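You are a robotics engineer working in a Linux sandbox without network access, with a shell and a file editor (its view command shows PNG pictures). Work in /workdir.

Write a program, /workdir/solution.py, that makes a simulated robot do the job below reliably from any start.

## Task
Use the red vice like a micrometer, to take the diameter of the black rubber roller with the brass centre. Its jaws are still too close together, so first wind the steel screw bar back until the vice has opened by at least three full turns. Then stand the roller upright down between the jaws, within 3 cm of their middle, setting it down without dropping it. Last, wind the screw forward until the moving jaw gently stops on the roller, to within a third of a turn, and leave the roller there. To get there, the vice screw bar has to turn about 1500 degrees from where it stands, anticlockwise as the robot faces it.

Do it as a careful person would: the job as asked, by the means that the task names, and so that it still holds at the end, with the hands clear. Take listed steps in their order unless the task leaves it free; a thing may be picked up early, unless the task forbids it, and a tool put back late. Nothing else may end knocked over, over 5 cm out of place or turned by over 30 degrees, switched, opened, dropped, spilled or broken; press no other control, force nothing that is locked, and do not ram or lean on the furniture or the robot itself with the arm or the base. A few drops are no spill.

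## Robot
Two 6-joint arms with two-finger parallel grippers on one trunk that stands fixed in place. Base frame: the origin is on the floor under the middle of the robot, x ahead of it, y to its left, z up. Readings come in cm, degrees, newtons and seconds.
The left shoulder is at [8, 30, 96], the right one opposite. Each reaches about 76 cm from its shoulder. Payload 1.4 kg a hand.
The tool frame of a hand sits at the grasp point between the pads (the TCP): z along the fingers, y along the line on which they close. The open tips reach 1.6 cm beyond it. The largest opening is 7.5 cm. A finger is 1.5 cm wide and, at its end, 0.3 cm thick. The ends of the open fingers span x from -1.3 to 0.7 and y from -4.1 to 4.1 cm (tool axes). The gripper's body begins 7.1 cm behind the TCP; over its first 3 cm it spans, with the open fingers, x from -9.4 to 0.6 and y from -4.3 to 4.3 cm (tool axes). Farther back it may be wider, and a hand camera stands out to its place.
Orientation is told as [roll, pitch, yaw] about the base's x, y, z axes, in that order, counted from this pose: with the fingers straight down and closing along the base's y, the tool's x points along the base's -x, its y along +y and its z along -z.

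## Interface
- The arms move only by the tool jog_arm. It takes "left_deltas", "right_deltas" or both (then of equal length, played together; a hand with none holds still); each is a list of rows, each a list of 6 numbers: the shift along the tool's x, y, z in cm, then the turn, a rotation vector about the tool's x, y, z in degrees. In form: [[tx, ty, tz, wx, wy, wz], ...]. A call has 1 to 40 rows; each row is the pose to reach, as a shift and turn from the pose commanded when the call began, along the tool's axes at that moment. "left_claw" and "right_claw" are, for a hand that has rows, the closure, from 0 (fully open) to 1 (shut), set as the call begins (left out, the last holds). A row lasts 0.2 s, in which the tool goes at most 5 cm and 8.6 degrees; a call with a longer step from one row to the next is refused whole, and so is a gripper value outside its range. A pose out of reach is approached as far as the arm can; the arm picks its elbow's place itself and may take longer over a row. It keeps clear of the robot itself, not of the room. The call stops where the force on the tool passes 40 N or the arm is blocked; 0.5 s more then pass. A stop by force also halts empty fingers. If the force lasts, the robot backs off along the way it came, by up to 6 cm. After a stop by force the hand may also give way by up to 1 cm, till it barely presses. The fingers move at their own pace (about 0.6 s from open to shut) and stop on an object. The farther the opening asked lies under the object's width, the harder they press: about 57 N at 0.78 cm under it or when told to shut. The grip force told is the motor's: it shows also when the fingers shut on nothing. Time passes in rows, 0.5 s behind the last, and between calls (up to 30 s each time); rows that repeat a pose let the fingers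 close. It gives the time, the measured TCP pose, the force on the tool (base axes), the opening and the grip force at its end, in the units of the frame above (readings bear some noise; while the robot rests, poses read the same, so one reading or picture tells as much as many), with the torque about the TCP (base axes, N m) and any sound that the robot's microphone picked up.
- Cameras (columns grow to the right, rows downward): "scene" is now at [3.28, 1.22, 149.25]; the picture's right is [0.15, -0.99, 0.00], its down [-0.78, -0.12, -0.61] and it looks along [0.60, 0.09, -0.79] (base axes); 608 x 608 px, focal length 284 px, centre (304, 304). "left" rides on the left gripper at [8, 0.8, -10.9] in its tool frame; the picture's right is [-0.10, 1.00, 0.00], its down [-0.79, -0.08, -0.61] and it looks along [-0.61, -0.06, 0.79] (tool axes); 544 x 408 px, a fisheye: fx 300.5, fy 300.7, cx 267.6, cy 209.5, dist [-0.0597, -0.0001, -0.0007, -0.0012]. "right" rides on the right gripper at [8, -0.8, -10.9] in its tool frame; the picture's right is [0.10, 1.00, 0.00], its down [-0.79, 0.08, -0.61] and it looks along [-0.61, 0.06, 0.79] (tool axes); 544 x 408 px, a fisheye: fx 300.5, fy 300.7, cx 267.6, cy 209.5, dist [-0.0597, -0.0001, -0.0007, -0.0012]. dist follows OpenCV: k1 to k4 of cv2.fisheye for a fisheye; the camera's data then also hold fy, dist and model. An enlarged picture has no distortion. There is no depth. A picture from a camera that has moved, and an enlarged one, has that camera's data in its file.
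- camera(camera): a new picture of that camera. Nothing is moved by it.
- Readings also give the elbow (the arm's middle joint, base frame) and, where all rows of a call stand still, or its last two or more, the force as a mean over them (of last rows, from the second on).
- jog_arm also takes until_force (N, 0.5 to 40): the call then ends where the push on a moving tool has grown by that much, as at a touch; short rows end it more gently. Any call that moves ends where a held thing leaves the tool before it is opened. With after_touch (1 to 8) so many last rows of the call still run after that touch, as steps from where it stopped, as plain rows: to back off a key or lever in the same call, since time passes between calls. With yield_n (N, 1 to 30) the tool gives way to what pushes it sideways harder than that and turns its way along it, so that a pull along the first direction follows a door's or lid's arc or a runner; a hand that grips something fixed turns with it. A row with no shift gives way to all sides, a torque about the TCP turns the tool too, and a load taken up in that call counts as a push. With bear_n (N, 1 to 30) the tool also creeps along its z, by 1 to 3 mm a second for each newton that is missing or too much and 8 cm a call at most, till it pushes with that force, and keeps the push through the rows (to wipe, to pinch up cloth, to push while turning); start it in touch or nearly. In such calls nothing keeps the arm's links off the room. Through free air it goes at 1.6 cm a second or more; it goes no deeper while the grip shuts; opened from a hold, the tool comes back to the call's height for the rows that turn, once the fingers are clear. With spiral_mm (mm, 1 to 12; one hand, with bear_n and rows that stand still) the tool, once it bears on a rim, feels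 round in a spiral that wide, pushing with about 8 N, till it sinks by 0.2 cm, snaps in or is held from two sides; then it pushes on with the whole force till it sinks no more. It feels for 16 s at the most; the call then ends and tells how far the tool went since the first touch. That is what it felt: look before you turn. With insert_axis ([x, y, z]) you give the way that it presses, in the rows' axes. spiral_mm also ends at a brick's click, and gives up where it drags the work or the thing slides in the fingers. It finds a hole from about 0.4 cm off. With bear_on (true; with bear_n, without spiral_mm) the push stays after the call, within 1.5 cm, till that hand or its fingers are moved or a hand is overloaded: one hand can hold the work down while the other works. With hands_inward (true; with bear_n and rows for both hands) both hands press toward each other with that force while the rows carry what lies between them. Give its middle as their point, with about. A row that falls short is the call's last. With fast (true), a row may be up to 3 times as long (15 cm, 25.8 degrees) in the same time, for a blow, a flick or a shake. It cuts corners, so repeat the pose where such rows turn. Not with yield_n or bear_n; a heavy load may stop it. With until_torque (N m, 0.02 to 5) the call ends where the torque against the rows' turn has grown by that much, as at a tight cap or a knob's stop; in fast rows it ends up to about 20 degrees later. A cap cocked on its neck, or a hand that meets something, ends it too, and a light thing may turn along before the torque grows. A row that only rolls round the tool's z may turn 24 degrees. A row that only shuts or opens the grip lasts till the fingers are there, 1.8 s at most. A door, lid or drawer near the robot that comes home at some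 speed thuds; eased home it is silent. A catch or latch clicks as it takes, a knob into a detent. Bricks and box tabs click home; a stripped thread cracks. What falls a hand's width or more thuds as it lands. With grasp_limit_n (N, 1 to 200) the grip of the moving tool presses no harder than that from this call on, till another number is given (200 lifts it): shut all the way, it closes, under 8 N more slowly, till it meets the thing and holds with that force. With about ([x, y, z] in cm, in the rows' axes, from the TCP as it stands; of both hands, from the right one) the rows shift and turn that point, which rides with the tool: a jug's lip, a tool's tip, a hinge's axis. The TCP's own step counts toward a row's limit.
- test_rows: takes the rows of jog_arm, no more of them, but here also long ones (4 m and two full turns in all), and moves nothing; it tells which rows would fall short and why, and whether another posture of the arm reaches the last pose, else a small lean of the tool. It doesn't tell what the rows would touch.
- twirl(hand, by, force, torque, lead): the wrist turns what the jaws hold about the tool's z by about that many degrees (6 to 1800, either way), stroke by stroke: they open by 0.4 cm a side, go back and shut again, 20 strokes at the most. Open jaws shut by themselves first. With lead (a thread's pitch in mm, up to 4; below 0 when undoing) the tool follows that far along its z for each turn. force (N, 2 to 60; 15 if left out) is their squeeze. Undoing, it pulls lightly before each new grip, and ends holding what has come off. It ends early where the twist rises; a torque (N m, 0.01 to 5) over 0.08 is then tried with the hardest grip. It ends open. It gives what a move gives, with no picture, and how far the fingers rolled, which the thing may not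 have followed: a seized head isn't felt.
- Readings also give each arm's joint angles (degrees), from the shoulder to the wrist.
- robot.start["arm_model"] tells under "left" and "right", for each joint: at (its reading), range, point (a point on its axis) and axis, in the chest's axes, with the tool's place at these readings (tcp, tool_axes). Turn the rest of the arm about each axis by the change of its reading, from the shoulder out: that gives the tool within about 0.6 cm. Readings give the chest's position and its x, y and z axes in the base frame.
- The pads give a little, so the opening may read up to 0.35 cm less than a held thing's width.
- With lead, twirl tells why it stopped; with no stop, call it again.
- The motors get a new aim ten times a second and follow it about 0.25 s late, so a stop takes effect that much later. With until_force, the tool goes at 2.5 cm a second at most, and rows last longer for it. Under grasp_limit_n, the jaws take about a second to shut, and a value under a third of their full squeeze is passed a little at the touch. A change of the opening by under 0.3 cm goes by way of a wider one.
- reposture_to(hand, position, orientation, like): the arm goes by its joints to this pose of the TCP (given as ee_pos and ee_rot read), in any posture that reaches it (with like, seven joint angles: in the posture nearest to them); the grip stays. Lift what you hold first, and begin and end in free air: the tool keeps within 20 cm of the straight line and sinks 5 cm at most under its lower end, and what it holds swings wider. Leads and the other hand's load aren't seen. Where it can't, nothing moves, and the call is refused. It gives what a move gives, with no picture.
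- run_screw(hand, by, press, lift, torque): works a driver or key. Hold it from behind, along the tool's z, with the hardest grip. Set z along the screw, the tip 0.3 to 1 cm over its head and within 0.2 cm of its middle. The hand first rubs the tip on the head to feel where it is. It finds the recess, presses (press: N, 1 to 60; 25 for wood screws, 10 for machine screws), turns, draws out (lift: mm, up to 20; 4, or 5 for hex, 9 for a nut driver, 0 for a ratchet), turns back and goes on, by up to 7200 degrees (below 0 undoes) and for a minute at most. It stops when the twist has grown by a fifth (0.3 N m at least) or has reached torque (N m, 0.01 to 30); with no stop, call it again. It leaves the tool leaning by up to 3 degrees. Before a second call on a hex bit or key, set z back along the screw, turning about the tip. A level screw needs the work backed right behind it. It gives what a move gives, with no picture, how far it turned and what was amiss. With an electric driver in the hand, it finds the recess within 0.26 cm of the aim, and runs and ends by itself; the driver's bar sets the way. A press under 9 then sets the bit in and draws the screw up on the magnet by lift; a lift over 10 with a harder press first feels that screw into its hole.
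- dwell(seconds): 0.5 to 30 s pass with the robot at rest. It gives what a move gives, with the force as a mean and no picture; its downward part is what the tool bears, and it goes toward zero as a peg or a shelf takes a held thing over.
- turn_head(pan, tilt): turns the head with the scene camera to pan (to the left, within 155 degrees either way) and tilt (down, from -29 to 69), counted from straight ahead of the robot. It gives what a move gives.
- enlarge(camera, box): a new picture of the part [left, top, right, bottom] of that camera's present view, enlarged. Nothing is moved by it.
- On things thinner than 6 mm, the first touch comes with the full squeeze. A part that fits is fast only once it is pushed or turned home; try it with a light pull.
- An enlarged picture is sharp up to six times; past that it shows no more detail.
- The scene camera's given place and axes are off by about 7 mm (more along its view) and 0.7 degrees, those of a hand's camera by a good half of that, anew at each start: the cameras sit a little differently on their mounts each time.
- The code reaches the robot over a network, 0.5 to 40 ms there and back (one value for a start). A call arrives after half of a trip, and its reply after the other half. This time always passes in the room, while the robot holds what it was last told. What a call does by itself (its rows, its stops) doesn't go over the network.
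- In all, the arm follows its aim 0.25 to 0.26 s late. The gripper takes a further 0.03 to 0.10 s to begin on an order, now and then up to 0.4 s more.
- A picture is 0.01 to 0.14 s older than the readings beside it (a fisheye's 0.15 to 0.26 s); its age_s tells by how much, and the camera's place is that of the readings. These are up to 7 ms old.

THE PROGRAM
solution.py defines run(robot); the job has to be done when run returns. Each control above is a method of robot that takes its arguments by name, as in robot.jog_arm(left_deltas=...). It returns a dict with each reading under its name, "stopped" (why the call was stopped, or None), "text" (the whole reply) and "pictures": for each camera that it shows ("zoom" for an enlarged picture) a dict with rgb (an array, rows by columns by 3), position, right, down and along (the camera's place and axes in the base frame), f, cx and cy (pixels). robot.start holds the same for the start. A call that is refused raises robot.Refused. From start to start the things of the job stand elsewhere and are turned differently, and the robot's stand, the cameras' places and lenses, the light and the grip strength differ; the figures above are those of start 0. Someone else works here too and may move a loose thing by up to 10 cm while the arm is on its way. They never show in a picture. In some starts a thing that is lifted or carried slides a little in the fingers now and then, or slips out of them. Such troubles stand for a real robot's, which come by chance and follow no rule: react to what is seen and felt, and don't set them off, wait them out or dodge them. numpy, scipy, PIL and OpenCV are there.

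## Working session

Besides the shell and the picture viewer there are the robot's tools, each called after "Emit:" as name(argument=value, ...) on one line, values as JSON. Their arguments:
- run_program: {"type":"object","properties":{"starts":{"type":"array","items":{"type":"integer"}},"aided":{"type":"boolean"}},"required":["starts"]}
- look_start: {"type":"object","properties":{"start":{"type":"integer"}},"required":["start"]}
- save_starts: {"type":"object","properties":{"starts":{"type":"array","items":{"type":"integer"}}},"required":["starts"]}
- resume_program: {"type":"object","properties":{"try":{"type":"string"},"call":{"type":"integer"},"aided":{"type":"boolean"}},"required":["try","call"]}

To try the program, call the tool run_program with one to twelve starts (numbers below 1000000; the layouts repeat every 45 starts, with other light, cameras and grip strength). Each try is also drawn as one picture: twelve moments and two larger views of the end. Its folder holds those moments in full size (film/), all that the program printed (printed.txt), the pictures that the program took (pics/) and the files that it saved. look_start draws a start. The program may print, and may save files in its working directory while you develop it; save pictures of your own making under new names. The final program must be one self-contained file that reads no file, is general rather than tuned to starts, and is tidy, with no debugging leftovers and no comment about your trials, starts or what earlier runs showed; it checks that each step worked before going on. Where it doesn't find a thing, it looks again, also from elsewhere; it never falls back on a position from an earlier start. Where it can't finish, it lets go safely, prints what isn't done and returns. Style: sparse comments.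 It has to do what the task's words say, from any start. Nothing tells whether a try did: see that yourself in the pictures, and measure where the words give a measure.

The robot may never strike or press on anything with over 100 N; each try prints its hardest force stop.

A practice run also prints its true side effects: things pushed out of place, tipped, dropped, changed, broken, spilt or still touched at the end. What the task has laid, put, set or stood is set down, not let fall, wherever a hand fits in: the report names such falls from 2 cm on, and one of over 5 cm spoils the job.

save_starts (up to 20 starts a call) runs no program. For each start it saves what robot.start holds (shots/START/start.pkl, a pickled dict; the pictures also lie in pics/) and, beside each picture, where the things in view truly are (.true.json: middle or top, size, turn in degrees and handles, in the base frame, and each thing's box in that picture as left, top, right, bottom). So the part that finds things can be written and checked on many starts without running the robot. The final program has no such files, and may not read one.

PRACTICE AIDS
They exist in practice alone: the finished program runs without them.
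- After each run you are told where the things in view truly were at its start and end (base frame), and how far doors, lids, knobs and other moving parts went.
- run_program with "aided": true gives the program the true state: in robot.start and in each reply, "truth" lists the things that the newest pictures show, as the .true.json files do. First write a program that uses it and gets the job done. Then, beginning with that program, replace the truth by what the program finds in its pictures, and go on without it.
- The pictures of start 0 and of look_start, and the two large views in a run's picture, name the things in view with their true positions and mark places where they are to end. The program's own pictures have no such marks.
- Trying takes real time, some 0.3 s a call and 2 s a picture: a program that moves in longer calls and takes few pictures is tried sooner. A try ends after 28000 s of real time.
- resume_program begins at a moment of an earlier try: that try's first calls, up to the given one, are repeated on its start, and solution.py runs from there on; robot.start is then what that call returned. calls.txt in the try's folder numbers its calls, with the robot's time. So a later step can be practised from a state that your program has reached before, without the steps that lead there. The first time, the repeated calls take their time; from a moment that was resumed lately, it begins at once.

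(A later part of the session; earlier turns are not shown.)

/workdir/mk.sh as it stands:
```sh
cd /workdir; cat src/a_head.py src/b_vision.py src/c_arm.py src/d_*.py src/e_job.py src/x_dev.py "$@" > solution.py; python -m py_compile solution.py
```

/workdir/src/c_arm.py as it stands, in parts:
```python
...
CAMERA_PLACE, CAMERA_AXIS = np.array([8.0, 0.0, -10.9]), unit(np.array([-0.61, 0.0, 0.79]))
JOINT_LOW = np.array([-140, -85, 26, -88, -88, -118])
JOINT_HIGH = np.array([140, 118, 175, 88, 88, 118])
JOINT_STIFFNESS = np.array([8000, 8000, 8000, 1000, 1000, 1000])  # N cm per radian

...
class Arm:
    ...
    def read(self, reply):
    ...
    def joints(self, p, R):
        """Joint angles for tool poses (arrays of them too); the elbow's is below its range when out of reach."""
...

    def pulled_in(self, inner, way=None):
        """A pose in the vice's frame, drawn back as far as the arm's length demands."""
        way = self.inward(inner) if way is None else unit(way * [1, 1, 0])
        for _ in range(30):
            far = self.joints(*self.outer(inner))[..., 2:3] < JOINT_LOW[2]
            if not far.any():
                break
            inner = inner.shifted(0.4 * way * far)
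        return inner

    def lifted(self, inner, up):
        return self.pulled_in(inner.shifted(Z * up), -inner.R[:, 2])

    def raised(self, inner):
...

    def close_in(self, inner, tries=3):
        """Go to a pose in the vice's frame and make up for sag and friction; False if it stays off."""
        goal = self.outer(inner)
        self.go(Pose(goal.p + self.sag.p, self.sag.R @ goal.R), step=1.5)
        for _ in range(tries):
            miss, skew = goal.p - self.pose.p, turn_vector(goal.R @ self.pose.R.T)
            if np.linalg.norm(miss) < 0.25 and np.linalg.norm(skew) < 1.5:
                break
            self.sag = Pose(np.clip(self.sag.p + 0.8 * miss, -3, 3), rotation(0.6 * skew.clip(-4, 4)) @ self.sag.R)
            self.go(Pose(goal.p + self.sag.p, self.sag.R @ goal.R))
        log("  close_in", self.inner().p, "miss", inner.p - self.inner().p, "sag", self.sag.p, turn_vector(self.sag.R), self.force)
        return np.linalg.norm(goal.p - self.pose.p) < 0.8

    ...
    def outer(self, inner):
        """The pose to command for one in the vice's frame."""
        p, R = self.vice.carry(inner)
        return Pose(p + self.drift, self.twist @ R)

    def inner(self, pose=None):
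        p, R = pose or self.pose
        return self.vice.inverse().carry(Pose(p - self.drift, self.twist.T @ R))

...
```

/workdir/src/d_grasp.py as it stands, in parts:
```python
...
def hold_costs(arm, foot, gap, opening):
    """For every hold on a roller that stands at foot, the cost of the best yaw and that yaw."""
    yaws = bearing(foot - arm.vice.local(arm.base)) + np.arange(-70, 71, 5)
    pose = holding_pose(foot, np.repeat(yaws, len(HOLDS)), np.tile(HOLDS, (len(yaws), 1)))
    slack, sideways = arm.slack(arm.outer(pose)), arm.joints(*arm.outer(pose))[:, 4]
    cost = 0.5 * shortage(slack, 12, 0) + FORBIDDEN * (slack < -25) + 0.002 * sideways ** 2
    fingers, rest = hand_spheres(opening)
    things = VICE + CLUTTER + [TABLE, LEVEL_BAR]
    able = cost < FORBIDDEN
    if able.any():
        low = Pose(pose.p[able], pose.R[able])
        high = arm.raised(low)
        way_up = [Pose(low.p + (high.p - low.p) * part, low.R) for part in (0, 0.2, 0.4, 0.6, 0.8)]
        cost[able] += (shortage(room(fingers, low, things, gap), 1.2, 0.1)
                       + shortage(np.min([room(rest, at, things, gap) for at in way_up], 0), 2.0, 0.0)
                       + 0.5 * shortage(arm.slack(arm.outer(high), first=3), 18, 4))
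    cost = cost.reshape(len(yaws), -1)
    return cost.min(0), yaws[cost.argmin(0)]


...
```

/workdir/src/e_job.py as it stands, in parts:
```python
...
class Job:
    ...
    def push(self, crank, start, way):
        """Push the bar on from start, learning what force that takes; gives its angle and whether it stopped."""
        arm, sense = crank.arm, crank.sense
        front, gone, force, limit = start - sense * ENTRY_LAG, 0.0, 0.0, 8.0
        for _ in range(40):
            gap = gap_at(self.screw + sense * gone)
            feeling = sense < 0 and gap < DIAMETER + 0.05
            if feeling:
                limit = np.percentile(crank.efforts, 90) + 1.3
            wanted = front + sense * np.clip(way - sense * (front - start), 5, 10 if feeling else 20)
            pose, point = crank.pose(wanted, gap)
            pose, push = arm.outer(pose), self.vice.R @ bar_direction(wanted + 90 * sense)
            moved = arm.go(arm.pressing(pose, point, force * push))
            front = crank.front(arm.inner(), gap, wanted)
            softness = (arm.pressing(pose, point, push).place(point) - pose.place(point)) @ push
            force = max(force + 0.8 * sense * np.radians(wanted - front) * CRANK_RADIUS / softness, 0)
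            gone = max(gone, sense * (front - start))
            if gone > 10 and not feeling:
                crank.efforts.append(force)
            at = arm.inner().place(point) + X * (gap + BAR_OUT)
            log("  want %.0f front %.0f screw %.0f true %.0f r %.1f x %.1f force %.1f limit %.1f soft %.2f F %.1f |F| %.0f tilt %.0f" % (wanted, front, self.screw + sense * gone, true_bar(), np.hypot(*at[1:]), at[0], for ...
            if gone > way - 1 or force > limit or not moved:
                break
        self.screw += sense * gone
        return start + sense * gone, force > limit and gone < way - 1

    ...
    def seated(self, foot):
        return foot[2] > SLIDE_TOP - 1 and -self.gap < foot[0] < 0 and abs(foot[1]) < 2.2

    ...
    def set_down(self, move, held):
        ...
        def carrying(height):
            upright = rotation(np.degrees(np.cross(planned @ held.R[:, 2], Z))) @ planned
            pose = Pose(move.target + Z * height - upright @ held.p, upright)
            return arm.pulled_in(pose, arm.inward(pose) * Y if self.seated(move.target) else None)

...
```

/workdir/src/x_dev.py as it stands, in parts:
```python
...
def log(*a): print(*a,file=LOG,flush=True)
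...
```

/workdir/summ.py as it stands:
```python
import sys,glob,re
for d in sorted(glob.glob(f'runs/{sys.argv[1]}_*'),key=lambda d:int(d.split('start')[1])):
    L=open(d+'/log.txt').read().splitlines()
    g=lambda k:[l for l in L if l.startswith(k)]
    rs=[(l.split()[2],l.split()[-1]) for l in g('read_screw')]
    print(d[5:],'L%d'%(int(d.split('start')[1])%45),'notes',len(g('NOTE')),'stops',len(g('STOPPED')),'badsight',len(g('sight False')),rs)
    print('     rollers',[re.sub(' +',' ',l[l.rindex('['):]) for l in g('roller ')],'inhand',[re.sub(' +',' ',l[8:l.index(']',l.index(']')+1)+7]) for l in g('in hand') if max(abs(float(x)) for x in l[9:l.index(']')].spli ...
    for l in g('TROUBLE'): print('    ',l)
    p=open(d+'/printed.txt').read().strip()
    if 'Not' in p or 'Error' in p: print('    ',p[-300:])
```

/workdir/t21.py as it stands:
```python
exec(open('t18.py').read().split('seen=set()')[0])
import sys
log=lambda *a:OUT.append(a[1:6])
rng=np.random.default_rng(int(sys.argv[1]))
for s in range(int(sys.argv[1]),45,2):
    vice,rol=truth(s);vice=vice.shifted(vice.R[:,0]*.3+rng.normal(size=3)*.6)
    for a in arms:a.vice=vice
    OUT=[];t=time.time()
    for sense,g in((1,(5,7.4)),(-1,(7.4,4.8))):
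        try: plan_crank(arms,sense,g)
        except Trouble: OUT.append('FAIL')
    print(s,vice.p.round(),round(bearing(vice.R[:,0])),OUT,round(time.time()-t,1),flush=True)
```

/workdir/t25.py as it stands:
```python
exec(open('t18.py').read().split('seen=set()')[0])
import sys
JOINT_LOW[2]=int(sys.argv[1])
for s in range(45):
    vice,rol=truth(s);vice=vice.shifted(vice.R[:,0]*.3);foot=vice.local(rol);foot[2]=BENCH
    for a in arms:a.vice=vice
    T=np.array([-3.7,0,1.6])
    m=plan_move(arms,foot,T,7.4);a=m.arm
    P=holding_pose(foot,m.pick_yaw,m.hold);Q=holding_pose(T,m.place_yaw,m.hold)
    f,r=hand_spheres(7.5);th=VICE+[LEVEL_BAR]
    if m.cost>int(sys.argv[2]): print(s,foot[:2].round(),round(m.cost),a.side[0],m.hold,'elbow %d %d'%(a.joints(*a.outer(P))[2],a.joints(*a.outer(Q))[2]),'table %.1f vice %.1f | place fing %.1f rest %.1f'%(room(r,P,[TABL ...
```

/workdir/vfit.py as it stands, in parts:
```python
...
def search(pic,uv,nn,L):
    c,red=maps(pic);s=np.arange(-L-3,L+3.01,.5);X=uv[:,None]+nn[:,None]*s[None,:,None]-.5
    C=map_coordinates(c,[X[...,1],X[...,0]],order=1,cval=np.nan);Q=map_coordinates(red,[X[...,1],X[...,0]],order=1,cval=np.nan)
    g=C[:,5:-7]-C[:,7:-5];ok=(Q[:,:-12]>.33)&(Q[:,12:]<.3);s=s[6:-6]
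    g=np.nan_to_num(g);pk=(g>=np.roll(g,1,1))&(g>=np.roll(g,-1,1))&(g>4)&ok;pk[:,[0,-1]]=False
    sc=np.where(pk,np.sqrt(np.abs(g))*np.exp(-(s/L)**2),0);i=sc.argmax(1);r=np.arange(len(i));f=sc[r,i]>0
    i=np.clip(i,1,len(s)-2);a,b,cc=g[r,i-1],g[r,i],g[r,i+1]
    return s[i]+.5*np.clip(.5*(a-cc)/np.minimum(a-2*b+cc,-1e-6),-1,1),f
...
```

```bash
cd /workdir; cat > ed.py <<'E'
def sub(f,*pairs):
    s=open(f).read()
    for a,b in pairs:
        assert s.count(a)==1,(f,a,s.count(a))
        s=s.replace(a,b)
    open(f,'w').write(s)
E
python - <<'E'
from ed import sub
sub('src/c_arm.py',
('[-140, -85, 26, -88, -88, -118]','[-140, -85, 34, -88, -88, -118]'),
('''JOINT_STIFFNESS =''','''EASY_ELBOW = 44  # A straighter arm is unsteady, and its force reading is unsound.
JOINT_STIFFNESS ='''),
('''    def pulled_in(self, inner, way=None):
        """A pose in the vice's frame, drawn back as far as the arm's length demands."""
''','''    def pulled_in(self, inner, way=None, up=np.inf):
        """A pose in the vice's frame, drawn back as far as the arm's length demands, up above its work."""
'''),
('''        for _ in range(30):
            far = self.joints(*self.outer(inner))[..., 2:3] < JOINT_LOW[2]
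''','''        for _ in range(40):
            far = self.joints(*self.outer(inner))[..., 2:3] < min(JOINT_LOW[2] + 2.5 * up, EASY_ELBOW)
'''),
('''-inner.R[:, 2])
''','''-inner.R[:, 2], up)
'''),
('def close_in(self, inner, tries=3):','def close_in(self, inner):'),
('''        for _ in range(tries):
            miss, skew''','''        for tolerance in (0.25, 0.25, 0.25, 0.4, 0.5, 0.6):
            miss, skew'''),
('np.linalg.norm(miss) < 0.25 and np.linalg.norm(skew) < 1.5','np.linalg.norm(miss) < tolerance and np.linalg.norm(skew) < 6 * tolerance'),
('self.sag.p + 0.8 * miss, -3, 3','self.sag.p + 0.7 * miss, -2.5, 2.5'),
)
sub('src/e_job.py',
('if self.seated(move.target) else None)','if self.seated(move.target) else None, height - 1)'))
sub('src/d_grasp.py',('FORBIDDEN * (slack < -25)','FORBIDDEN * (slack < -30)'))
E
python t25.py 34 18 > /tmp/o2 & python t21.py 0 | grep -v " 45 \| -45 " > /tmp/o0; python t21.py 1 | grep -v " 45 \| -45 " >> /tmp/o0; wait; cat /tmp/o2; sed 's/np.int64//g' /tmp/o0
```

```text
6 [26.  4.] 56 r [20.   0.7  1. ] elbow 39 139 table 1.3 vice 0.1 | place fing 1.0 rest 1.7 [0. 0.]
10 [15.  7.] 40 l [30.   0.7  0. ] elbow 52 43 table 3.9 vice 2.0 | place fing 0.5 rest 2.9 [-0.6  4. ]
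14 [15.  2.] 51 r [35.   0.7  0. ] elbow 53 46 table 5.2 vice 1.0 | place fing 1.1 rest 4.9 [-0.6 -4.4]
15 [22.  3.] 21 r [22.5  1.1  0. ] elbow 44 75 table 1.6 vice 1.9 | place fing 0.8 rest 2.0 [0. 0.]
16 [23.  8.] 28 l [25.   1.6  0.5] elbow 54 42 table 1.7 vice 3.5 | place fing 0.4 rest 2.1 [-0.4  4. ]
17 [25.  7.] 42 r [22.5  1.1  1. ] elbow 40 137 table 1.6 vice 0.4 | place fing 0.8 rest 1.9 [0. 0.]
21 [21.  4.] 25 r [22.5  1.1  0.5] elbow 43 76 table 1.6 vice 1.8 | place fing 0.8 rest 2.0 [0. 0.]
25 [26.  6.] 35 l [20.   0.7  0.5] elbow 41 66 table 1.3 vice 4.9 | place fing 0.7 rest 1.7 [0. 0.]
28 [18.  6.] 27 l [27.5  1.6  0. ] elbow 55 44 table 2.3 vice 2.7 | place fing 0.3 rest 2.7 [-0.5  3.6]
30 [20.  4.] 22 r [25.   1.1  0. ] elbow 43 132 table 2.2 vice 1.0 | place fing 1.2 rest 2.2 [0. 0.]
38 [14.  8.] 33 l [27.5  0.7  0.5] elbow 75 44 table 3.2 vice 2.3 | place fing 0.7 rest 3.6 [-0.5  4. ]
6 [ 51. -24.  90.] 0 [('left', 1, 60, 84, 11), ('left', -1, 135, 69, 35)] 3.9
18 [ 51. -24.  90.] 0 [('right', 1, 60, 80, 10), ('left', -1, 135, 66, 36)] 3.9
24 [ 52. -29.  90.] 0 [('right', 1, 45, 81, 9), ('right', -1, 165, 112, 5)] 3.8
30 [ 52. -23.  91.] 0 [('right', 1, 60, 57, 14), ('left', -1, 120, 45, 16)] 3.9
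34 [ 51. -29.  90.] 0 [('right', 1, 45, 87, 9), ('right', -1, 165, 117, 4)] 3.7
40 [ 52. -30.  91.] 0 [('right', 1, 75, 93, 9), ('right', -1, 105, 100, 8)] 3.7
17 [ 50. -25.  89.] 0 [('right', 1, 60, 98, 12), ('left', -1, 165, 78, 34)] 4.0
```

```bash
cd /workdir; sh mk.sh; grep -n "EASY_ELBOW" solution.py
```

```text
538:EASY_ELBOW = 44  # A straighter arm is unsteady, and its force reading is unsound.
641:            far = self.joints(*self.outer(inner))[..., 2:3] < min(JOINT_LOW[2] + 2.5 * up, EASY_ELBOW)
```

Emit:
run_program(starts=[129,141,152,160,156,179,175,172,145,149,168,177], aided=true)

```text
start 129: the program ran to its end; ended at 560 s after 455 calls; force stops 0; side effects: none; picture: runs/018_start129/film.png
truly, at the start (base frame, cm): vice screw bar middle [48.6, 7.6, 89.6], turned to 2880.0 degrees (shut 0.0, open 200.0); bumper roller middle [75.8, 37.2, 88.9], turned 134.0 degrees; vice jaw middle [53.9, 12.8, 92.0], slid to 4.8 (shut 0.0, open 8.0); drive shaft middle [40.0, 54.0, 86.2], turned -44.0 degrees; drive shaft middle [45.5, 59.8, 86.2], turned -41.0 degrees; demagnetiser hold button middle [61.1, 61.1, 89.3], slid to -0.0 (shut 0.0, open 0.4)
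truly, at the end (base frame, cm): vice screw bar middle [48.4, 7.4, 89.6], turned to 3012.5 degrees (shut 0.0, open 200.0); bumper roller middle [55.5, 14.1, 95.1], turned 169.0 degrees; vice jaw middle [53.7, 12.7, 92.0], slid to 5.02 (shut 0.0, open 8.0); drive shaft middle [40.0, 54.0, 86.2], turned -44.0 degrees; drive shaft middle [45.5, 59.8, 86.2], turned -41.0 degrees; runout gauge zero button middle [33.0, 80.7, 95.0], slid to -0.0 (shut 0.0, open 0.4); runout gauge power switch middle [21.6, 91.4, 95.0], turned to 90.0 degrees (shut 0.0, open 90.0)
truly, parts that move: vice screw bar turns from 0 (shut) to 200 (open) degrees: 2880 at the start, 2880 to 4322 on the way, 3012.5 at the end; vice jaw slides from 0 (shut) to 80 (open) mm: 48 at the start, 48 to 72 on the way, 50.2 at the end; demagnetiser hold button slides from 0 (shut) to 4 (open) mm: -0 at the start, -0 to -0 on the way, -0 at the end; runout gauge zero button slides from 0 (shut) to 4 (open) mm: -0 at the start, -0 to -0 on the way, -0 at the end; runout gauge power switch turns from 0 (shut) to 90 (open) degrees: 90 at the start, 90 to 90 on the way, 90 at the end; air press left button slides from 0 (shut) to 4 (open) mm: -0 at the start, -0 to -0 on the way, -0 at the end; pressed-in bush slides from 0 (shut) to 10 (open) mm: 0 at the start, 0 to 0 on the way, 0 at the end
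The roller's diameter is 5.2 cm.

start 141: the program ran to its end; ended at 558 s after 451 calls; force stops 0; side effects: none; picture: runs/018_start141/film.png
truly, at the start (base frame, cm): vice screw bar middle [39.7, -24.0, 89.6], turned to 2880.0 degrees (shut 0.0, open 200.0); bumper roller middle [77.8, -20.3, 88.9], turned -161.0 degrees; vice jaw middle [47.2, -24.0, 92.0], slid to 4.8 (shut 0.0, open 8.0); belt pulley middle [61.0, 58.8, 86.3], turned -93.0 degrees; drive shaft middle [74.1, 14.9, 86.2], turned -89.0 degrees; runout gauge zero button middle [80.4, 38.7, 95.0], slid to -0.0 (shut 0.0, open 0.4)
truly, at the end (base frame, cm): vice screw bar middle [39.5, -24.0, 89.6], turned to 3010.4 degrees (shut 0.0, open 200.0); bumper roller middle [49.2, -24.2, 95.1], turned -146.0 degrees; vice jaw middle [46.9, -24.0, 92.0], slid to 5.02 (shut 0.0, open 8.0)
truly, parts that move: vice screw bar turns from 0 (shut) to 200 (open) degrees: 2880 at the start, 2880 to 4320.8 on the way, 3010.4 at the end; vice jaw slides from 0 (shut) to 80 (open) mm: 48 at the start, 48 to 72 on the way, 50.2 at the end; runout gauge zero button slides from 0 (shut) to 4 (open) mm: -0 at the start, -0 to -0 on the way, -0 at the end; pressed-in bush slides from 0 (shut) to 10 (open) mm: 0 at the start, 0 to 0 on the way, 0 at the end; demagnetiser hold button slides from 0 (shut) to 4 (open) mm: -0 at the start, -0 to -0 on the way, -0 at the end; air press left button slides from 0 (shut) to 4 (open) mm: -0 at the start, -0 to -0 on the way, -0 at the end
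The roller's diameter is 5.2 cm.

start 152: the program ran to its end; ended at 583 s after 460 calls; force stops 0; side effects: none; picture: runs/018_start152/film.png
truly, at the start (base frame, cm): vice screw bar middle [39.7, -24.0, 89.6], turned to 2880.0 degrees (shut 0.0, open 200.0); bumper roller middle [77.4, -16.7, 88.9], turned 20.0 degrees; vice jaw middle [47.2, -24.0, 92.0], slid to 4.8 (shut 0.0, open 8.0); drive shaft middle [66.3, 14.9, 86.2], turned -89.0 degrees; belt pulley middle [61.0, 58.8, 86.3], turned -93.0 degrees; drive shaft middle [74.5, 15.1, 86.2], turned -86.0 degrees; runout gauge zero button middle [80.4, 38.7, 95.0], slid to -0.0 (shut 0.0, open 0.4)
truly, at the end (base frame, cm): vice screw bar middle [39.5, -24.0, 89.6], turned to 3012.9 degrees (shut 0.0, open 200.0); bumper roller middle [49.2, -23.8, 95.1], turned 34.0 degrees; vice jaw middle [46.9, -24.0, 92.0], slid to 5.02 (shut 0.0, open 8.0)
truly, parts that move: vice screw bar turns from 0 (shut) to 200 (open) degrees: 2880 at the start, 2880 to 4323 on the way, 3012.9 at the end; vice jaw slides from 0 (shut) to 80 (open) mm: 48 at the start, 48 to 72 on the way, 50.2 at the end; runout gauge zero button slides from 0 (shut) to 4 (open) mm: -0 at the start, -0 to -0 on the way, -0 at the end; demagnetiser hold button slides from 0 (shut) to 4 (open) mm: -0 at the start, -0 to -0 on the way, -0 at the end; air press left button slides from 0 (shut) to 4 (open) mm: -0 at the start, -0 to -0 on the way, -0 at the end
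The roller's diameter is 5.2 cm.

start 160: the program ran to its end; ended at 551 s after 452 calls; force stops 0; side effects: none; picture: runs/018_start160/film.png
truly, at the start (base frame, cm): vice screw bar middle [55.6, -6.6, 89.6], turned to 2880.0 degrees (shut 0.0, open 200.0); bumper roller middle [78.5, 25.0, 88.9], turned 37.0 degrees; vice jaw middle [60.9, -1.3, 92.0], slid to 4.8 (shut 0.0, open 8.0); drive shaft middle [49.1, 41.9, 86.2], turned -44.0 degrees; drive shaft middle [54.7, 47.7, 86.2], turned -41.0 degrees; demagnetiser hold button middle [68.2, 47.0, 89.3], slid to -0.0 (shut 0.0, open 0.4)
truly, at the end (base frame, cm): vice screw bar middle [55.5, -6.7, 89.6], turned to 3016.9 degrees (shut 0.0, open 200.0); bumper roller middle [62.5, 0.1, 95.1], turned 34.0 degrees; vice jaw middle [60.8, -1.5, 92.0], slid to 5.03 (shut 0.0, open 8.0); belt pulley middle [12.2, 67.1, 86.3], turned -48.0 degrees; runout gauge zero button middle [40.1, 66.5, 95.0], slid to -0.0 (shut 0.0, open 0.4); drive shaft middle [49.1, 41.9, 86.2], turned -44.0 degrees; drive shaft middle [54.7, 47.7, 86.2], turned -41.0 degrees
truly, parts that move: vice screw bar turns from 0 (shut) to 200 (open) degrees: 2880 at the start, 2880 to 4323.6 on the way, 3016.9 at the end; vice jaw slides from 0 (shut) to 80 (open) mm: 48 at the start, 48 to 72.1 on the way, 50.3 at the end; demagnetiser hold button slides from 0 (shut) to 4 (open) mm: -0 at the start, -0 to -0 on the way, -0 at the end; runout gauge power switch turns from 0 (shut) to 90 (open) degrees: 90 at the start, 90 to 90 on the way, 90 at the end; runout gauge zero button slides from 0 (shut) to 4 (open) mm: -0 at the start, -0 to -0 on the way, -0 at the end; air press left button slides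 from 0 (shut) to 4 (open) mm: -0 at the start, -0 to -0 on the way, -0 at the end; pressed-in bush slides from 0 (shut) to 10 (open) mm: 0 at the start, 0 to 0 on the way, 0 at the end
The roller's diameter is 5.2 cm.

start 156: the program ran to its end; ended at 537 s after 439 calls; force stops 0; side effects: none; picture: runs/018_start156/film.png
truly, at the start (base frame, cm): vice screw bar middle [50.0, 0.9, 89.6], turned to 2880.0 degrees (shut 0.0, open 200.0); bumper roller middle [76.7, -19.6, 88.9], turned -116.0 degrees; vice jaw middle [55.3, -4.4, 92.0], slid to 4.8 (shut 0.0, open 8.0); bushed bracket middle [31.3, -45.0, 86.7], turned -131.0 degrees; pressed-in bush middle [31.1, -45.3, 87.7], slid to 0.0 (shut 0.0, open 1.0); air press left button middle [48.2, -48.2, 88.6], slid to -0.0 (shut 0.0, open 0.4); bushed bracket middle [20.0, -56.3, 86.7], turned -129.0 degrees; pressed-in bush middle [19.8, -56.6, 87.7], slid to 0.0 (shut 0.0, open 1.0); air press pressure dial middle [26.9, -67.9, 89.1], turned to 0.0 degrees (shut 0.0, open 120.0)
truly, at the end (base frame, cm): vice screw bar middle [49.8, 1.1, 89.6], turned to 3011.5 degrees (shut 0.0, open 200.0); bumper roller middle [56.8, -5.8, 95.1], turned -164.0 degrees; vice jaw middle [55.1, -4.2, 92.0], slid to 5.02 (shut 0.0, open 8.0); pressed-in bush middle [19.8, -56.6, 87.7], slid to 0.0 (shut 0.0, open 1.0); bushed bracket middle [20.0, -56.3, 86.7], turned -129.0 degrees; pressed-in bush middle [31.1, -45.3, 87.7], slid to 0.0 (shut 0.0, open 1.0); bushed bracket middle [31.3, -45.0, 86.7], turned -131.0 degrees; air press pressure dial middle [26.9, -67.9, 89.1], turned to 0.0 degrees (shut 0.0, open 120.0); pressed-in bearing middle [9.2, -68.6, 87.6], slid to 0.0 (shut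 0.0, open 0.8); idler pulley middle [9.2, -68.6, 86.3], turned -135.0 degrees; air press right button middle [19.9, -76.5, 88.6], slid to -0.0 (shut 0.0, open 0.4); air press ram middle [43.1, -71.4, 106.9], slid to -0.0 (shut 0.0, open 8.7); air press left button middle [48.2, -48.2, 88.6], slid to -0.0 (shut 0.0, open 0.4)
truly, parts that move: vice screw bar turns from 0 (shut) to 200 (open) degrees: 2880 at the start, 2880 to 4329.8 on the way, 3011.5 at the end; vice jaw slides from 0 (shut) to 80 (open) mm: 48 at the start, 48 to 72.2 on the way, 50.2 at the end; pressed-in bush slides from 0 (shut) to 10 (open) mm: 0 at the start, 0 to 0 on the way, 0 at the end; air press left button slides from 0 (shut) to 4 (open) mm: -0 at the start, -0 to -0 on the way, -0 at the end; air press pressure dial turns from 0 (shut) to 120 (open) degrees: 0 at the start, 0 to 0 on the way, 0 at the end; air press ram slides from 0 (shut) to 87 (open) mm: -0 at the start, -0 to -0 on the way, -0 at the end; pressed-in bearing slides from 0 (shut) to 8 (open) mm: 0 at the start, 0 to 0 on the way, 0 at the end; air press right button slides from 0 (shut) to 4 (open) mm: -0 at the start, -0 to -0 on the way, -0 at the end
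The roller's diameter is 5.2 cm.

start 179: the program ran to its end; ended at 531 s after 434 calls; force stops 0; side effects: none; picture: runs/018_start179/film.png
truly, at the start (base frame, cm): vice screw bar middle [55.6, 0.5, 89.6], turned to 2880.0 degrees (shut 0.0, open 200.0); bumper roller middle [74.1, 24.3, 88.9], turned -28.0 degrees; vice jaw middle [60.9, 5.8, 92.0], slid to 4.8 (shut 0.0, open 8.0); drive shaft middle [51.1, 50.9, 86.2], turned -44.0 degrees; drive shaft middle [56.6, 56.8, 86.2], turned -41.0 degrees; demagnetiser hold button middle [68.2, 54.0, 89.3], slid to -0.0 (shut 0.0, open 0.4)
truly, at the end (base frame, cm): vice screw bar middle [55.5, 0.3, 89.6], turned to 3017.6 degrees (shut 0.0, open 200.0); bumper roller middle [62.2, 7.4, 95.1], turned -21.0 degrees; vice jaw middle [60.8, 5.6, 92.0], slid to 5.03 (shut 0.0, open 8.0); drive shaft middle [51.1, 50.9, 86.2], turned -44.0 degrees; drive shaft middle [56.6, 56.8, 86.2], turned -41.0 degrees
truly, parts that move: vice screw bar turns from 0 (shut) to 200 (open) degrees: 2880 at the start, 2880 to 4327.1 on the way, 3017.6 at the end; vice jaw slides from 0 (shut) to 80 (open) mm: 48 at the start, 48 to 72.1 on the way, 50.3 at the end; demagnetiser hold button slides from 0 (shut) to 4 (open) mm: -0 at the start, -0 to -0 on the way, -0 at the end; runout gauge zero button slides from 0 (shut) to 4 (open) mm: -0 at the start, -0 to -0 on the way, -0 at the end; runout gauge power switch turns from 0 (shut) to 90 (open) degrees: 90 at the start, 90 to 90 on the way, 90 at the end; air press left button slides from 0 (shut) to 4 (open) mm: -0 at the start, -0 to -0 on the way, -0 at the end
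The roller's diameter is 5.2 cm.

start 175: the program ran to its end; ended at 589 s after 447 calls; force stops 0; side effects: none; picture: runs/018_start175/film.png
truly, at the start (base frame, cm): vice screw bar middle [39.7, -29.0, 89.6], turned to 2880.0 degrees (shut 0.0, open 200.0); bumper roller middle [69.8, -26.9, 88.9], turned -5.0 degrees; vice jaw middle [47.2, -29.0, 92.0], slid to 4.8 (shut 0.0, open 8.0); belt pulley middle [61.0, 53.8, 86.3], turned -93.0 degrees; drive shaft middle [66.4, 9.9, 86.2], turned -89.0 degrees; drive shaft middle [74.5, 10.1, 86.2], turned -86.0 degrees; runout gauge zero button middle [80.4, 33.7, 95.0], slid to -0.0 (shut 0.0, open 0.4); belt pulley middle [60.8, 65.9, 86.3], turned -87.0 degrees; bushed bracket middle [59.0, -74.7, 86.7], turned -86.0 degrees; pressed-in bush middle [59.0, -75.0, 87.7], slid to 0.0 (shut 0.0, open 1.0); runout gauge power switch middle [79.9, 49.3, 95.0], turned to 90.0 degrees (shut 0.0, open 90.0)
truly, at the end (base frame, cm): vice screw bar middle [39.5, -29.0, 89.6], turned to 3012.3 degrees (shut 0.0, open 200.0); bumper roller middle [49.3, -29.1, 95.1], turned -21.0 degrees; vice jaw middle [46.9, -29.0, 92.0], slid to 5.02 (shut 0.0, open 8.0); belt pulley middle [61.0, 53.8, 86.3], turned -93.0 degrees
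truly, parts that move: vice screw bar turns from 0 (shut) to 200 (open) degrees: 2880 at the start, 2880 to 4319.6 on the way, 3012.3 at the end; vice jaw slides from 0 (shut) to 80 (open) mm: 48 at the start, 48 to 72 on the way, 50.2 at the end; runout gauge zero button slides from 0 (shut) to 4 (open) mm: -0 at the start, -0 to -0 on the way, -0 at the end; pressed-in bush slides from 0 (shut) to 10 (open) mm: 0 at the start, 0 to 0 on the way, 0 at the end; runout gauge power switch turns from 0 (shut) to 90 (open) degrees: 90 at the start, 90 to 90 on the way, 90 at the end; demagnetiser hold button slides from 0 (shut) to 4 (open) mm: -0 at the start, -0 to -0 on the way, -0 at the end; air press left button slides from 0 (shut) to 4 (open) mm: -0 at the start, -0 to -0 on the way, -0 at the end
The roller's diameter is 5.2 cm.

start 172: the program ran to its end; ended at 548 s after 427 calls; force stops 0; side effects: none; picture: runs/018_start172/film.png
truly, at the start (base frame, cm): vice screw bar middle [55.6, 7.6, 89.6], turned to 2880.0 degrees (shut 0.0, open 200.0); bumper roller middle [71.6, 33.0, 88.9], turned -67.0 degrees; vice jaw middle [60.9, 12.8, 92.0], slid to 4.8 (shut 0.0, open 8.0); drive shaft middle [47.0, 47.9, 86.2], turned -44.0 degrees; drive shaft middle [52.6, 53.7, 86.2], turned -41.0 degrees; demagnetiser hold button middle [68.2, 61.1, 89.3], slid to -0.0 (shut 0.0, open 0.4)
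truly, at the end (base frame, cm): vice screw bar middle [55.5, 7.4, 89.6], turned to 3013.1 degrees (shut 0.0, open 200.0); bumper roller middle [62.3, 14.4, 95.1], turned -46.0 degrees; vice jaw middle [60.8, 12.7, 92.0], slid to 5.02 (shut 0.0, open 8.0); drive shaft middle [47.0, 47.9, 86.2], turned -44.0 degrees; drive shaft middle [52.6, 53.7, 86.2], turned -41.0 degrees; runout gauge zero button middle [40.1, 80.7, 95.0], slid to -0.0 (shut 0.0, open 0.4)
truly, parts that move: vice screw bar turns from 0 (shut) to 200 (open) degrees: 2880 at the start, 2880 to 4329.2 on the way, 3013.1 at the end; vice jaw slides from 0 (shut) to 80 (open) mm: 48 at the start, 48 to 72.2 on the way, 50.2 at the end; demagnetiser hold button slides from 0 (shut) to 4 (open) mm: -0 at the start, -0 to -0 on the way, -0 at the end; runout gauge zero button slides from 0 (shut) to 4 (open) mm: -0 at the start, -0 to -0 on the way, -0 at the end; runout gauge power switch turns from 0 (shut) to 90 (open) degrees: 90 at the start, 90 to 90 on the way, 90 at the end; air press left button slides from 0 (shut) to 4 (open) mm: -0 at the start, -0 to -0 on the way, -0 at the end; pressed-in bush slides from 0 (shut) to 10 (open) mm: 0 at the start, 0 to 0 on the way, 0 at the end
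The roller's diameter is 5.2 cm.

start 145: the program ran to its end; ended at 548 s after 446 calls; force stops 0; side effects: none; picture: runs/018_start145/film.png
truly, at the start (base frame, cm): vice screw bar middle [55.6, -6.6, 89.6], turned to 2880.0 degrees (shut 0.0, open 200.0); bumper roller middle [70.2, 17.5, 88.9], turned -154.0 degrees; vice jaw middle [60.9, -1.3, 92.0], slid to 4.8 (shut 0.0, open 8.0); drive shaft middle [46.7, 34.1, 86.2], turned -44.0 degrees; drive shaft middle [52.3, 40.0, 86.2], turned -41.0 degrees; demagnetiser hold button middle [68.2, 47.0, 89.3], slid to -0.0 (shut 0.0, open 0.4)
truly, at the end (base frame, cm): vice screw bar middle [55.5, -6.7, 89.6], turned to 3016.3 degrees (shut 0.0, open 200.0); bumper roller middle [62.3, 0.2, 95.1], turned -169.0 degrees; vice jaw middle [60.8, -1.5, 92.0], slid to 5.03 (shut 0.0, open 8.0); runout gauge zero button middle [40.1, 66.5, 95.0], slid to -0.0 (shut 0.0, open 0.4); drive shaft middle [46.7, 34.1, 86.2], turned -44.0 degrees; drive shaft middle [52.3, 40.0, 86.2], turned -41.0 degrees
truly, parts that move: vice screw bar turns from 0 (shut) to 200 (open) degrees: 2880 at the start, 2880 to 4325.7 on the way, 3016.3 at the end; vice jaw slides from 0 (shut) to 80 (open) mm: 48 at the start, 48 to 72.1 on the way, 50.3 at the end; demagnetiser hold button slides from 0 (shut) to 4 (open) mm: -0 at the start, -0 to -0 on the way, -0 at the end; runout gauge zero button slides from 0 (shut) to 4 (open) mm: -0 at the start, -0 to -0 on the way, -0 at the end; air press left button slides from 0 (shut) to 4 (open) mm: -0 at the start, -0 to -0 on the way, -0 at the end; runout gauge power switch turns from 0 (shut) to 90 (open) degrees: 90 at the start, 90 to 90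 on the way, 90 at the end
The roller's diameter is 5.2 cm.

start 149: the program ran to its end; ended at 586 s after 471 calls; force stops 0; side effects: none; picture: runs/018_start149/film.png
truly, at the start (base frame, cm): vice screw bar middle [50.0, 0.9, 89.6], turned to 2880.0 degrees (shut 0.0, open 200.0); bumper roller middle [70.4, -16.8, 88.9], turned -138.0 degrees; vice jaw middle [55.3, -4.4, 92.0], slid to 4.8 (shut 0.0, open 8.0); bushed bracket middle [31.3, -45.0, 86.7], turned -131.0 degrees; pressed-in bush middle [31.1, -45.3, 87.7], slid to 0.0 (shut 0.0, open 1.0); air press left button middle [48.2, -48.2, 88.6], slid to -0.0 (shut 0.0, open 0.4); bushed bracket middle [20.0, -56.3, 86.7], turned -129.0 degrees; pressed-in bush middle [19.8, -56.6, 87.7], slid to 0.0 (shut 0.0, open 1.0); air press pressure dial middle [26.9, -67.9, 89.1], turned to 0.0 degrees (shut 0.0, open 120.0)
truly, at the end (base frame, cm): vice screw bar middle [49.8, 1.1, 89.6], turned to 3010.9 degrees (shut 0.0, open 200.0); bumper roller middle [56.7, -5.8, 95.1], turned -169.0 degrees; vice jaw middle [55.1, -4.2, 92.0], slid to 5.02 (shut 0.0, open 8.0); pressed-in bush middle [19.8, -56.6, 87.7], slid to 0.0 (shut 0.0, open 1.0); pressed-in bush middle [31.1, -45.3, 87.7], slid to 0.0 (shut 0.0, open 1.0); bushed bracket middle [20.0, -56.3, 86.7], turned -129.0 degrees; bushed bracket middle [31.3, -45.0, 86.7], turned -131.0 degrees; air press pressure dial middle [26.9, -67.9, 89.1], turned to 0.0 degrees (shut 0.0, open 120.0); pressed-in bearing middle [9.2, -68.6, 87.6], slid to 0.0 (shut 0.0, open 0.8); idler pulley middle [9.2, -68.6, 86.3], turned -135.0 degrees; air press left button middle [48.2, -48.2, 88.6], slid to -0.0 (shut 0.0, open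 0.4); air press right button middle [19.9, -76.5, 88.6], slid to -0.0 (shut 0.0, open 0.4); air press ram middle [43.1, -71.4, 106.9], slid to -0.0 (shut 0.0, open 8.7)
truly, parts that move: vice screw bar turns from 0 (shut) to 200 (open) degrees: 2880 at the start, 2880 to 4324.4 on the way, 3010.9 at the end; vice jaw slides from 0 (shut) to 80 (open) mm: 48 at the start, 48 to 72.1 on the way, 50.2 at the end; pressed-in bush slides from 0 (shut) to 10 (open) mm: 0 at the start, 0 to 0 on the way, 0 at the end; air press left button slides from 0 (shut) to 4 (open) mm: -0 at the start, -0 to -0 on the way, -0 at the end; air press pressure dial turns from 0 (shut) to 120 (open) degrees: 0 at the start, 0 to 0 on the way, 0 at the end; air press ram slides from 0 (shut) to 87 (open) mm: -0 at the start, -0 to -0 on the way, -0 at the end; pressed-in bearing slides from 0 (shut) to 8 (open) mm: 0 at the start, 0 to 0 on the way, 0 at the end; air press right button slides from 0 (shut) to 4 (open) mm: -0 at the start, -0 to -0 on the way, -0 at the end
The roller's diameter is 5.2 cm.

start 168: the program ran to its end; ended at 535 s after 450 calls; force stops 0; side effects: none; picture: runs/018_start168/film.png
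truly, at the start (base frame, cm): vice screw bar middle [48.6, 0.5, 89.6], turned to 2880.0 degrees (shut 0.0, open 200.0); bumper roller middle [75.2, 31.7, 88.9], turned -130.0 degrees; vice jaw middle [53.9, 5.8, 92.0], slid to 4.8 (shut 0.0, open 8.0); drive shaft middle [42.1, 49.0, 86.2], turned -44.0 degrees; drive shaft middle [47.7, 54.9, 86.2], turned -41.0 degrees; demagnetiser hold button middle [61.1, 54.0, 89.3], slid to -0.0 (shut 0.0, open 0.4)
truly, at the end (base frame, cm): vice screw bar middle [48.4, 0.3, 89.6], turned to 3013.2 degrees (shut 0.0, open 200.0); bumper roller middle [55.3, 7.3, 95.1], turned -101.0 degrees; vice jaw middle [53.7, 5.6, 92.0], slid to 5.02 (shut 0.0, open 8.0); drive shaft middle [42.1, 49.0, 86.2], turned -44.0 degrees; drive shaft middle [47.7, 54.9, 86.2], turned -41.0 degrees
truly, parts that move: vice screw bar turns from 0 (shut) to 200 (open) degrees: 2880 at the start, 2880 to 4321.9 on the way, 3013.2 at the end; vice jaw slides from 0 (shut) to 80 (open) mm: 48 at the start, 48 to 72 on the way, 50.2 at the end; demagnetiser hold button slides from 0 (shut) to 4 (open) mm: -0 at the start, -0 to -0 on the way, -0 at the end; runout gauge zero button slides from 0 (shut) to 4 (open) mm: -0 at the start, -0 to -0 on the way, -0 at the end; runout gauge power switch turns from 0 (shut) to 90 (open) degrees: 90 at the start, 90 to 90 on the way, 90 at the end; air press left button slides from 0 (shut) to 4 (open) mm: -0 at the start, -0 to -0 on the way, -0 at the end; pressed-in bush slides from 0 (shut) to 10 (open) mm: 0 at the start, 0 to 0 on the way, 0 at the end
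The roller's diameter is 5.2 cm.

start 177: the program ran to its end; ended at 592 s after 475 calls; force stops 0; side effects: none; picture: runs/018_start177/film.png
truly, at the start (base frame, cm): vice screw bar middle [48.6, 7.6, 89.6], turned to 2880.0 degrees (shut 0.0, open 200.0); bumper roller middle [74.5, 36.7, 88.9], turned -29.0 degrees; vice jaw middle [53.9, 12.8, 92.0], slid to 4.8 (shut 0.0, open 8.0); drive shaft middle [44.9, 58.9, 86.2], turned -44.0 degrees; drive shaft middle [50.6, 64.8, 86.2], turned -41.0 degrees; demagnetiser hold button middle [61.1, 61.1, 89.3], slid to -0.0 (shut 0.0, open 0.4)
truly, at the end (base frame, cm): vice screw bar middle [48.4, 7.4, 89.6], turned to 3015.9 degrees (shut 0.0, open 200.0); bumper roller middle [55.3, 14.3, 95.1], turned 11.0 degrees; vice jaw middle [53.7, 12.7, 92.0], slid to 5.03 (shut 0.0, open 8.0); drive shaft middle [44.9, 58.9, 86.2], turned -44.0 degrees; runout gauge zero button middle [33.0, 80.7, 95.0], slid to -0.0 (shut 0.0, open 0.4); drive shaft middle [50.6, 64.8, 86.2], turned -41.0 degrees; belt pulley middle [5.1, 81.2, 86.3], turned -48.0 degrees
truly, parts that move: vice screw bar turns from 0 (shut) to 200 (open) degrees: 2880 at the start, 2880 to 4333.8 on the way, 3015.9 at the end; vice jaw slides from 0 (shut) to 80 (open) mm: 48 at the start, 48 to 72.2 on the way, 50.3 at the end; demagnetiser hold button slides from 0 (shut) to 4 (open) mm: -0 at the start, -0 to -0 on the way, -0 at the end; runout gauge zero button slides from 0 (shut) to 4 (open) mm: -0 at the start, -0 to -0 on the way, -0 at the end; runout gauge power switch turns from 0 (shut) to 90 (open) degrees: 90 at the start, 90 to 90 on the way, 90 at the end; air press left button slides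 from 0 (shut) to 4 (open) mm: -0 at the start, -0 to -0 on the way, -0 at the end; pressed-in bush slides from 0 (shut) to 10 (open) mm: 0 at the start, 0 to 0 on the way, 0 at the end
The roller's diameter is 5.2 cm.
```

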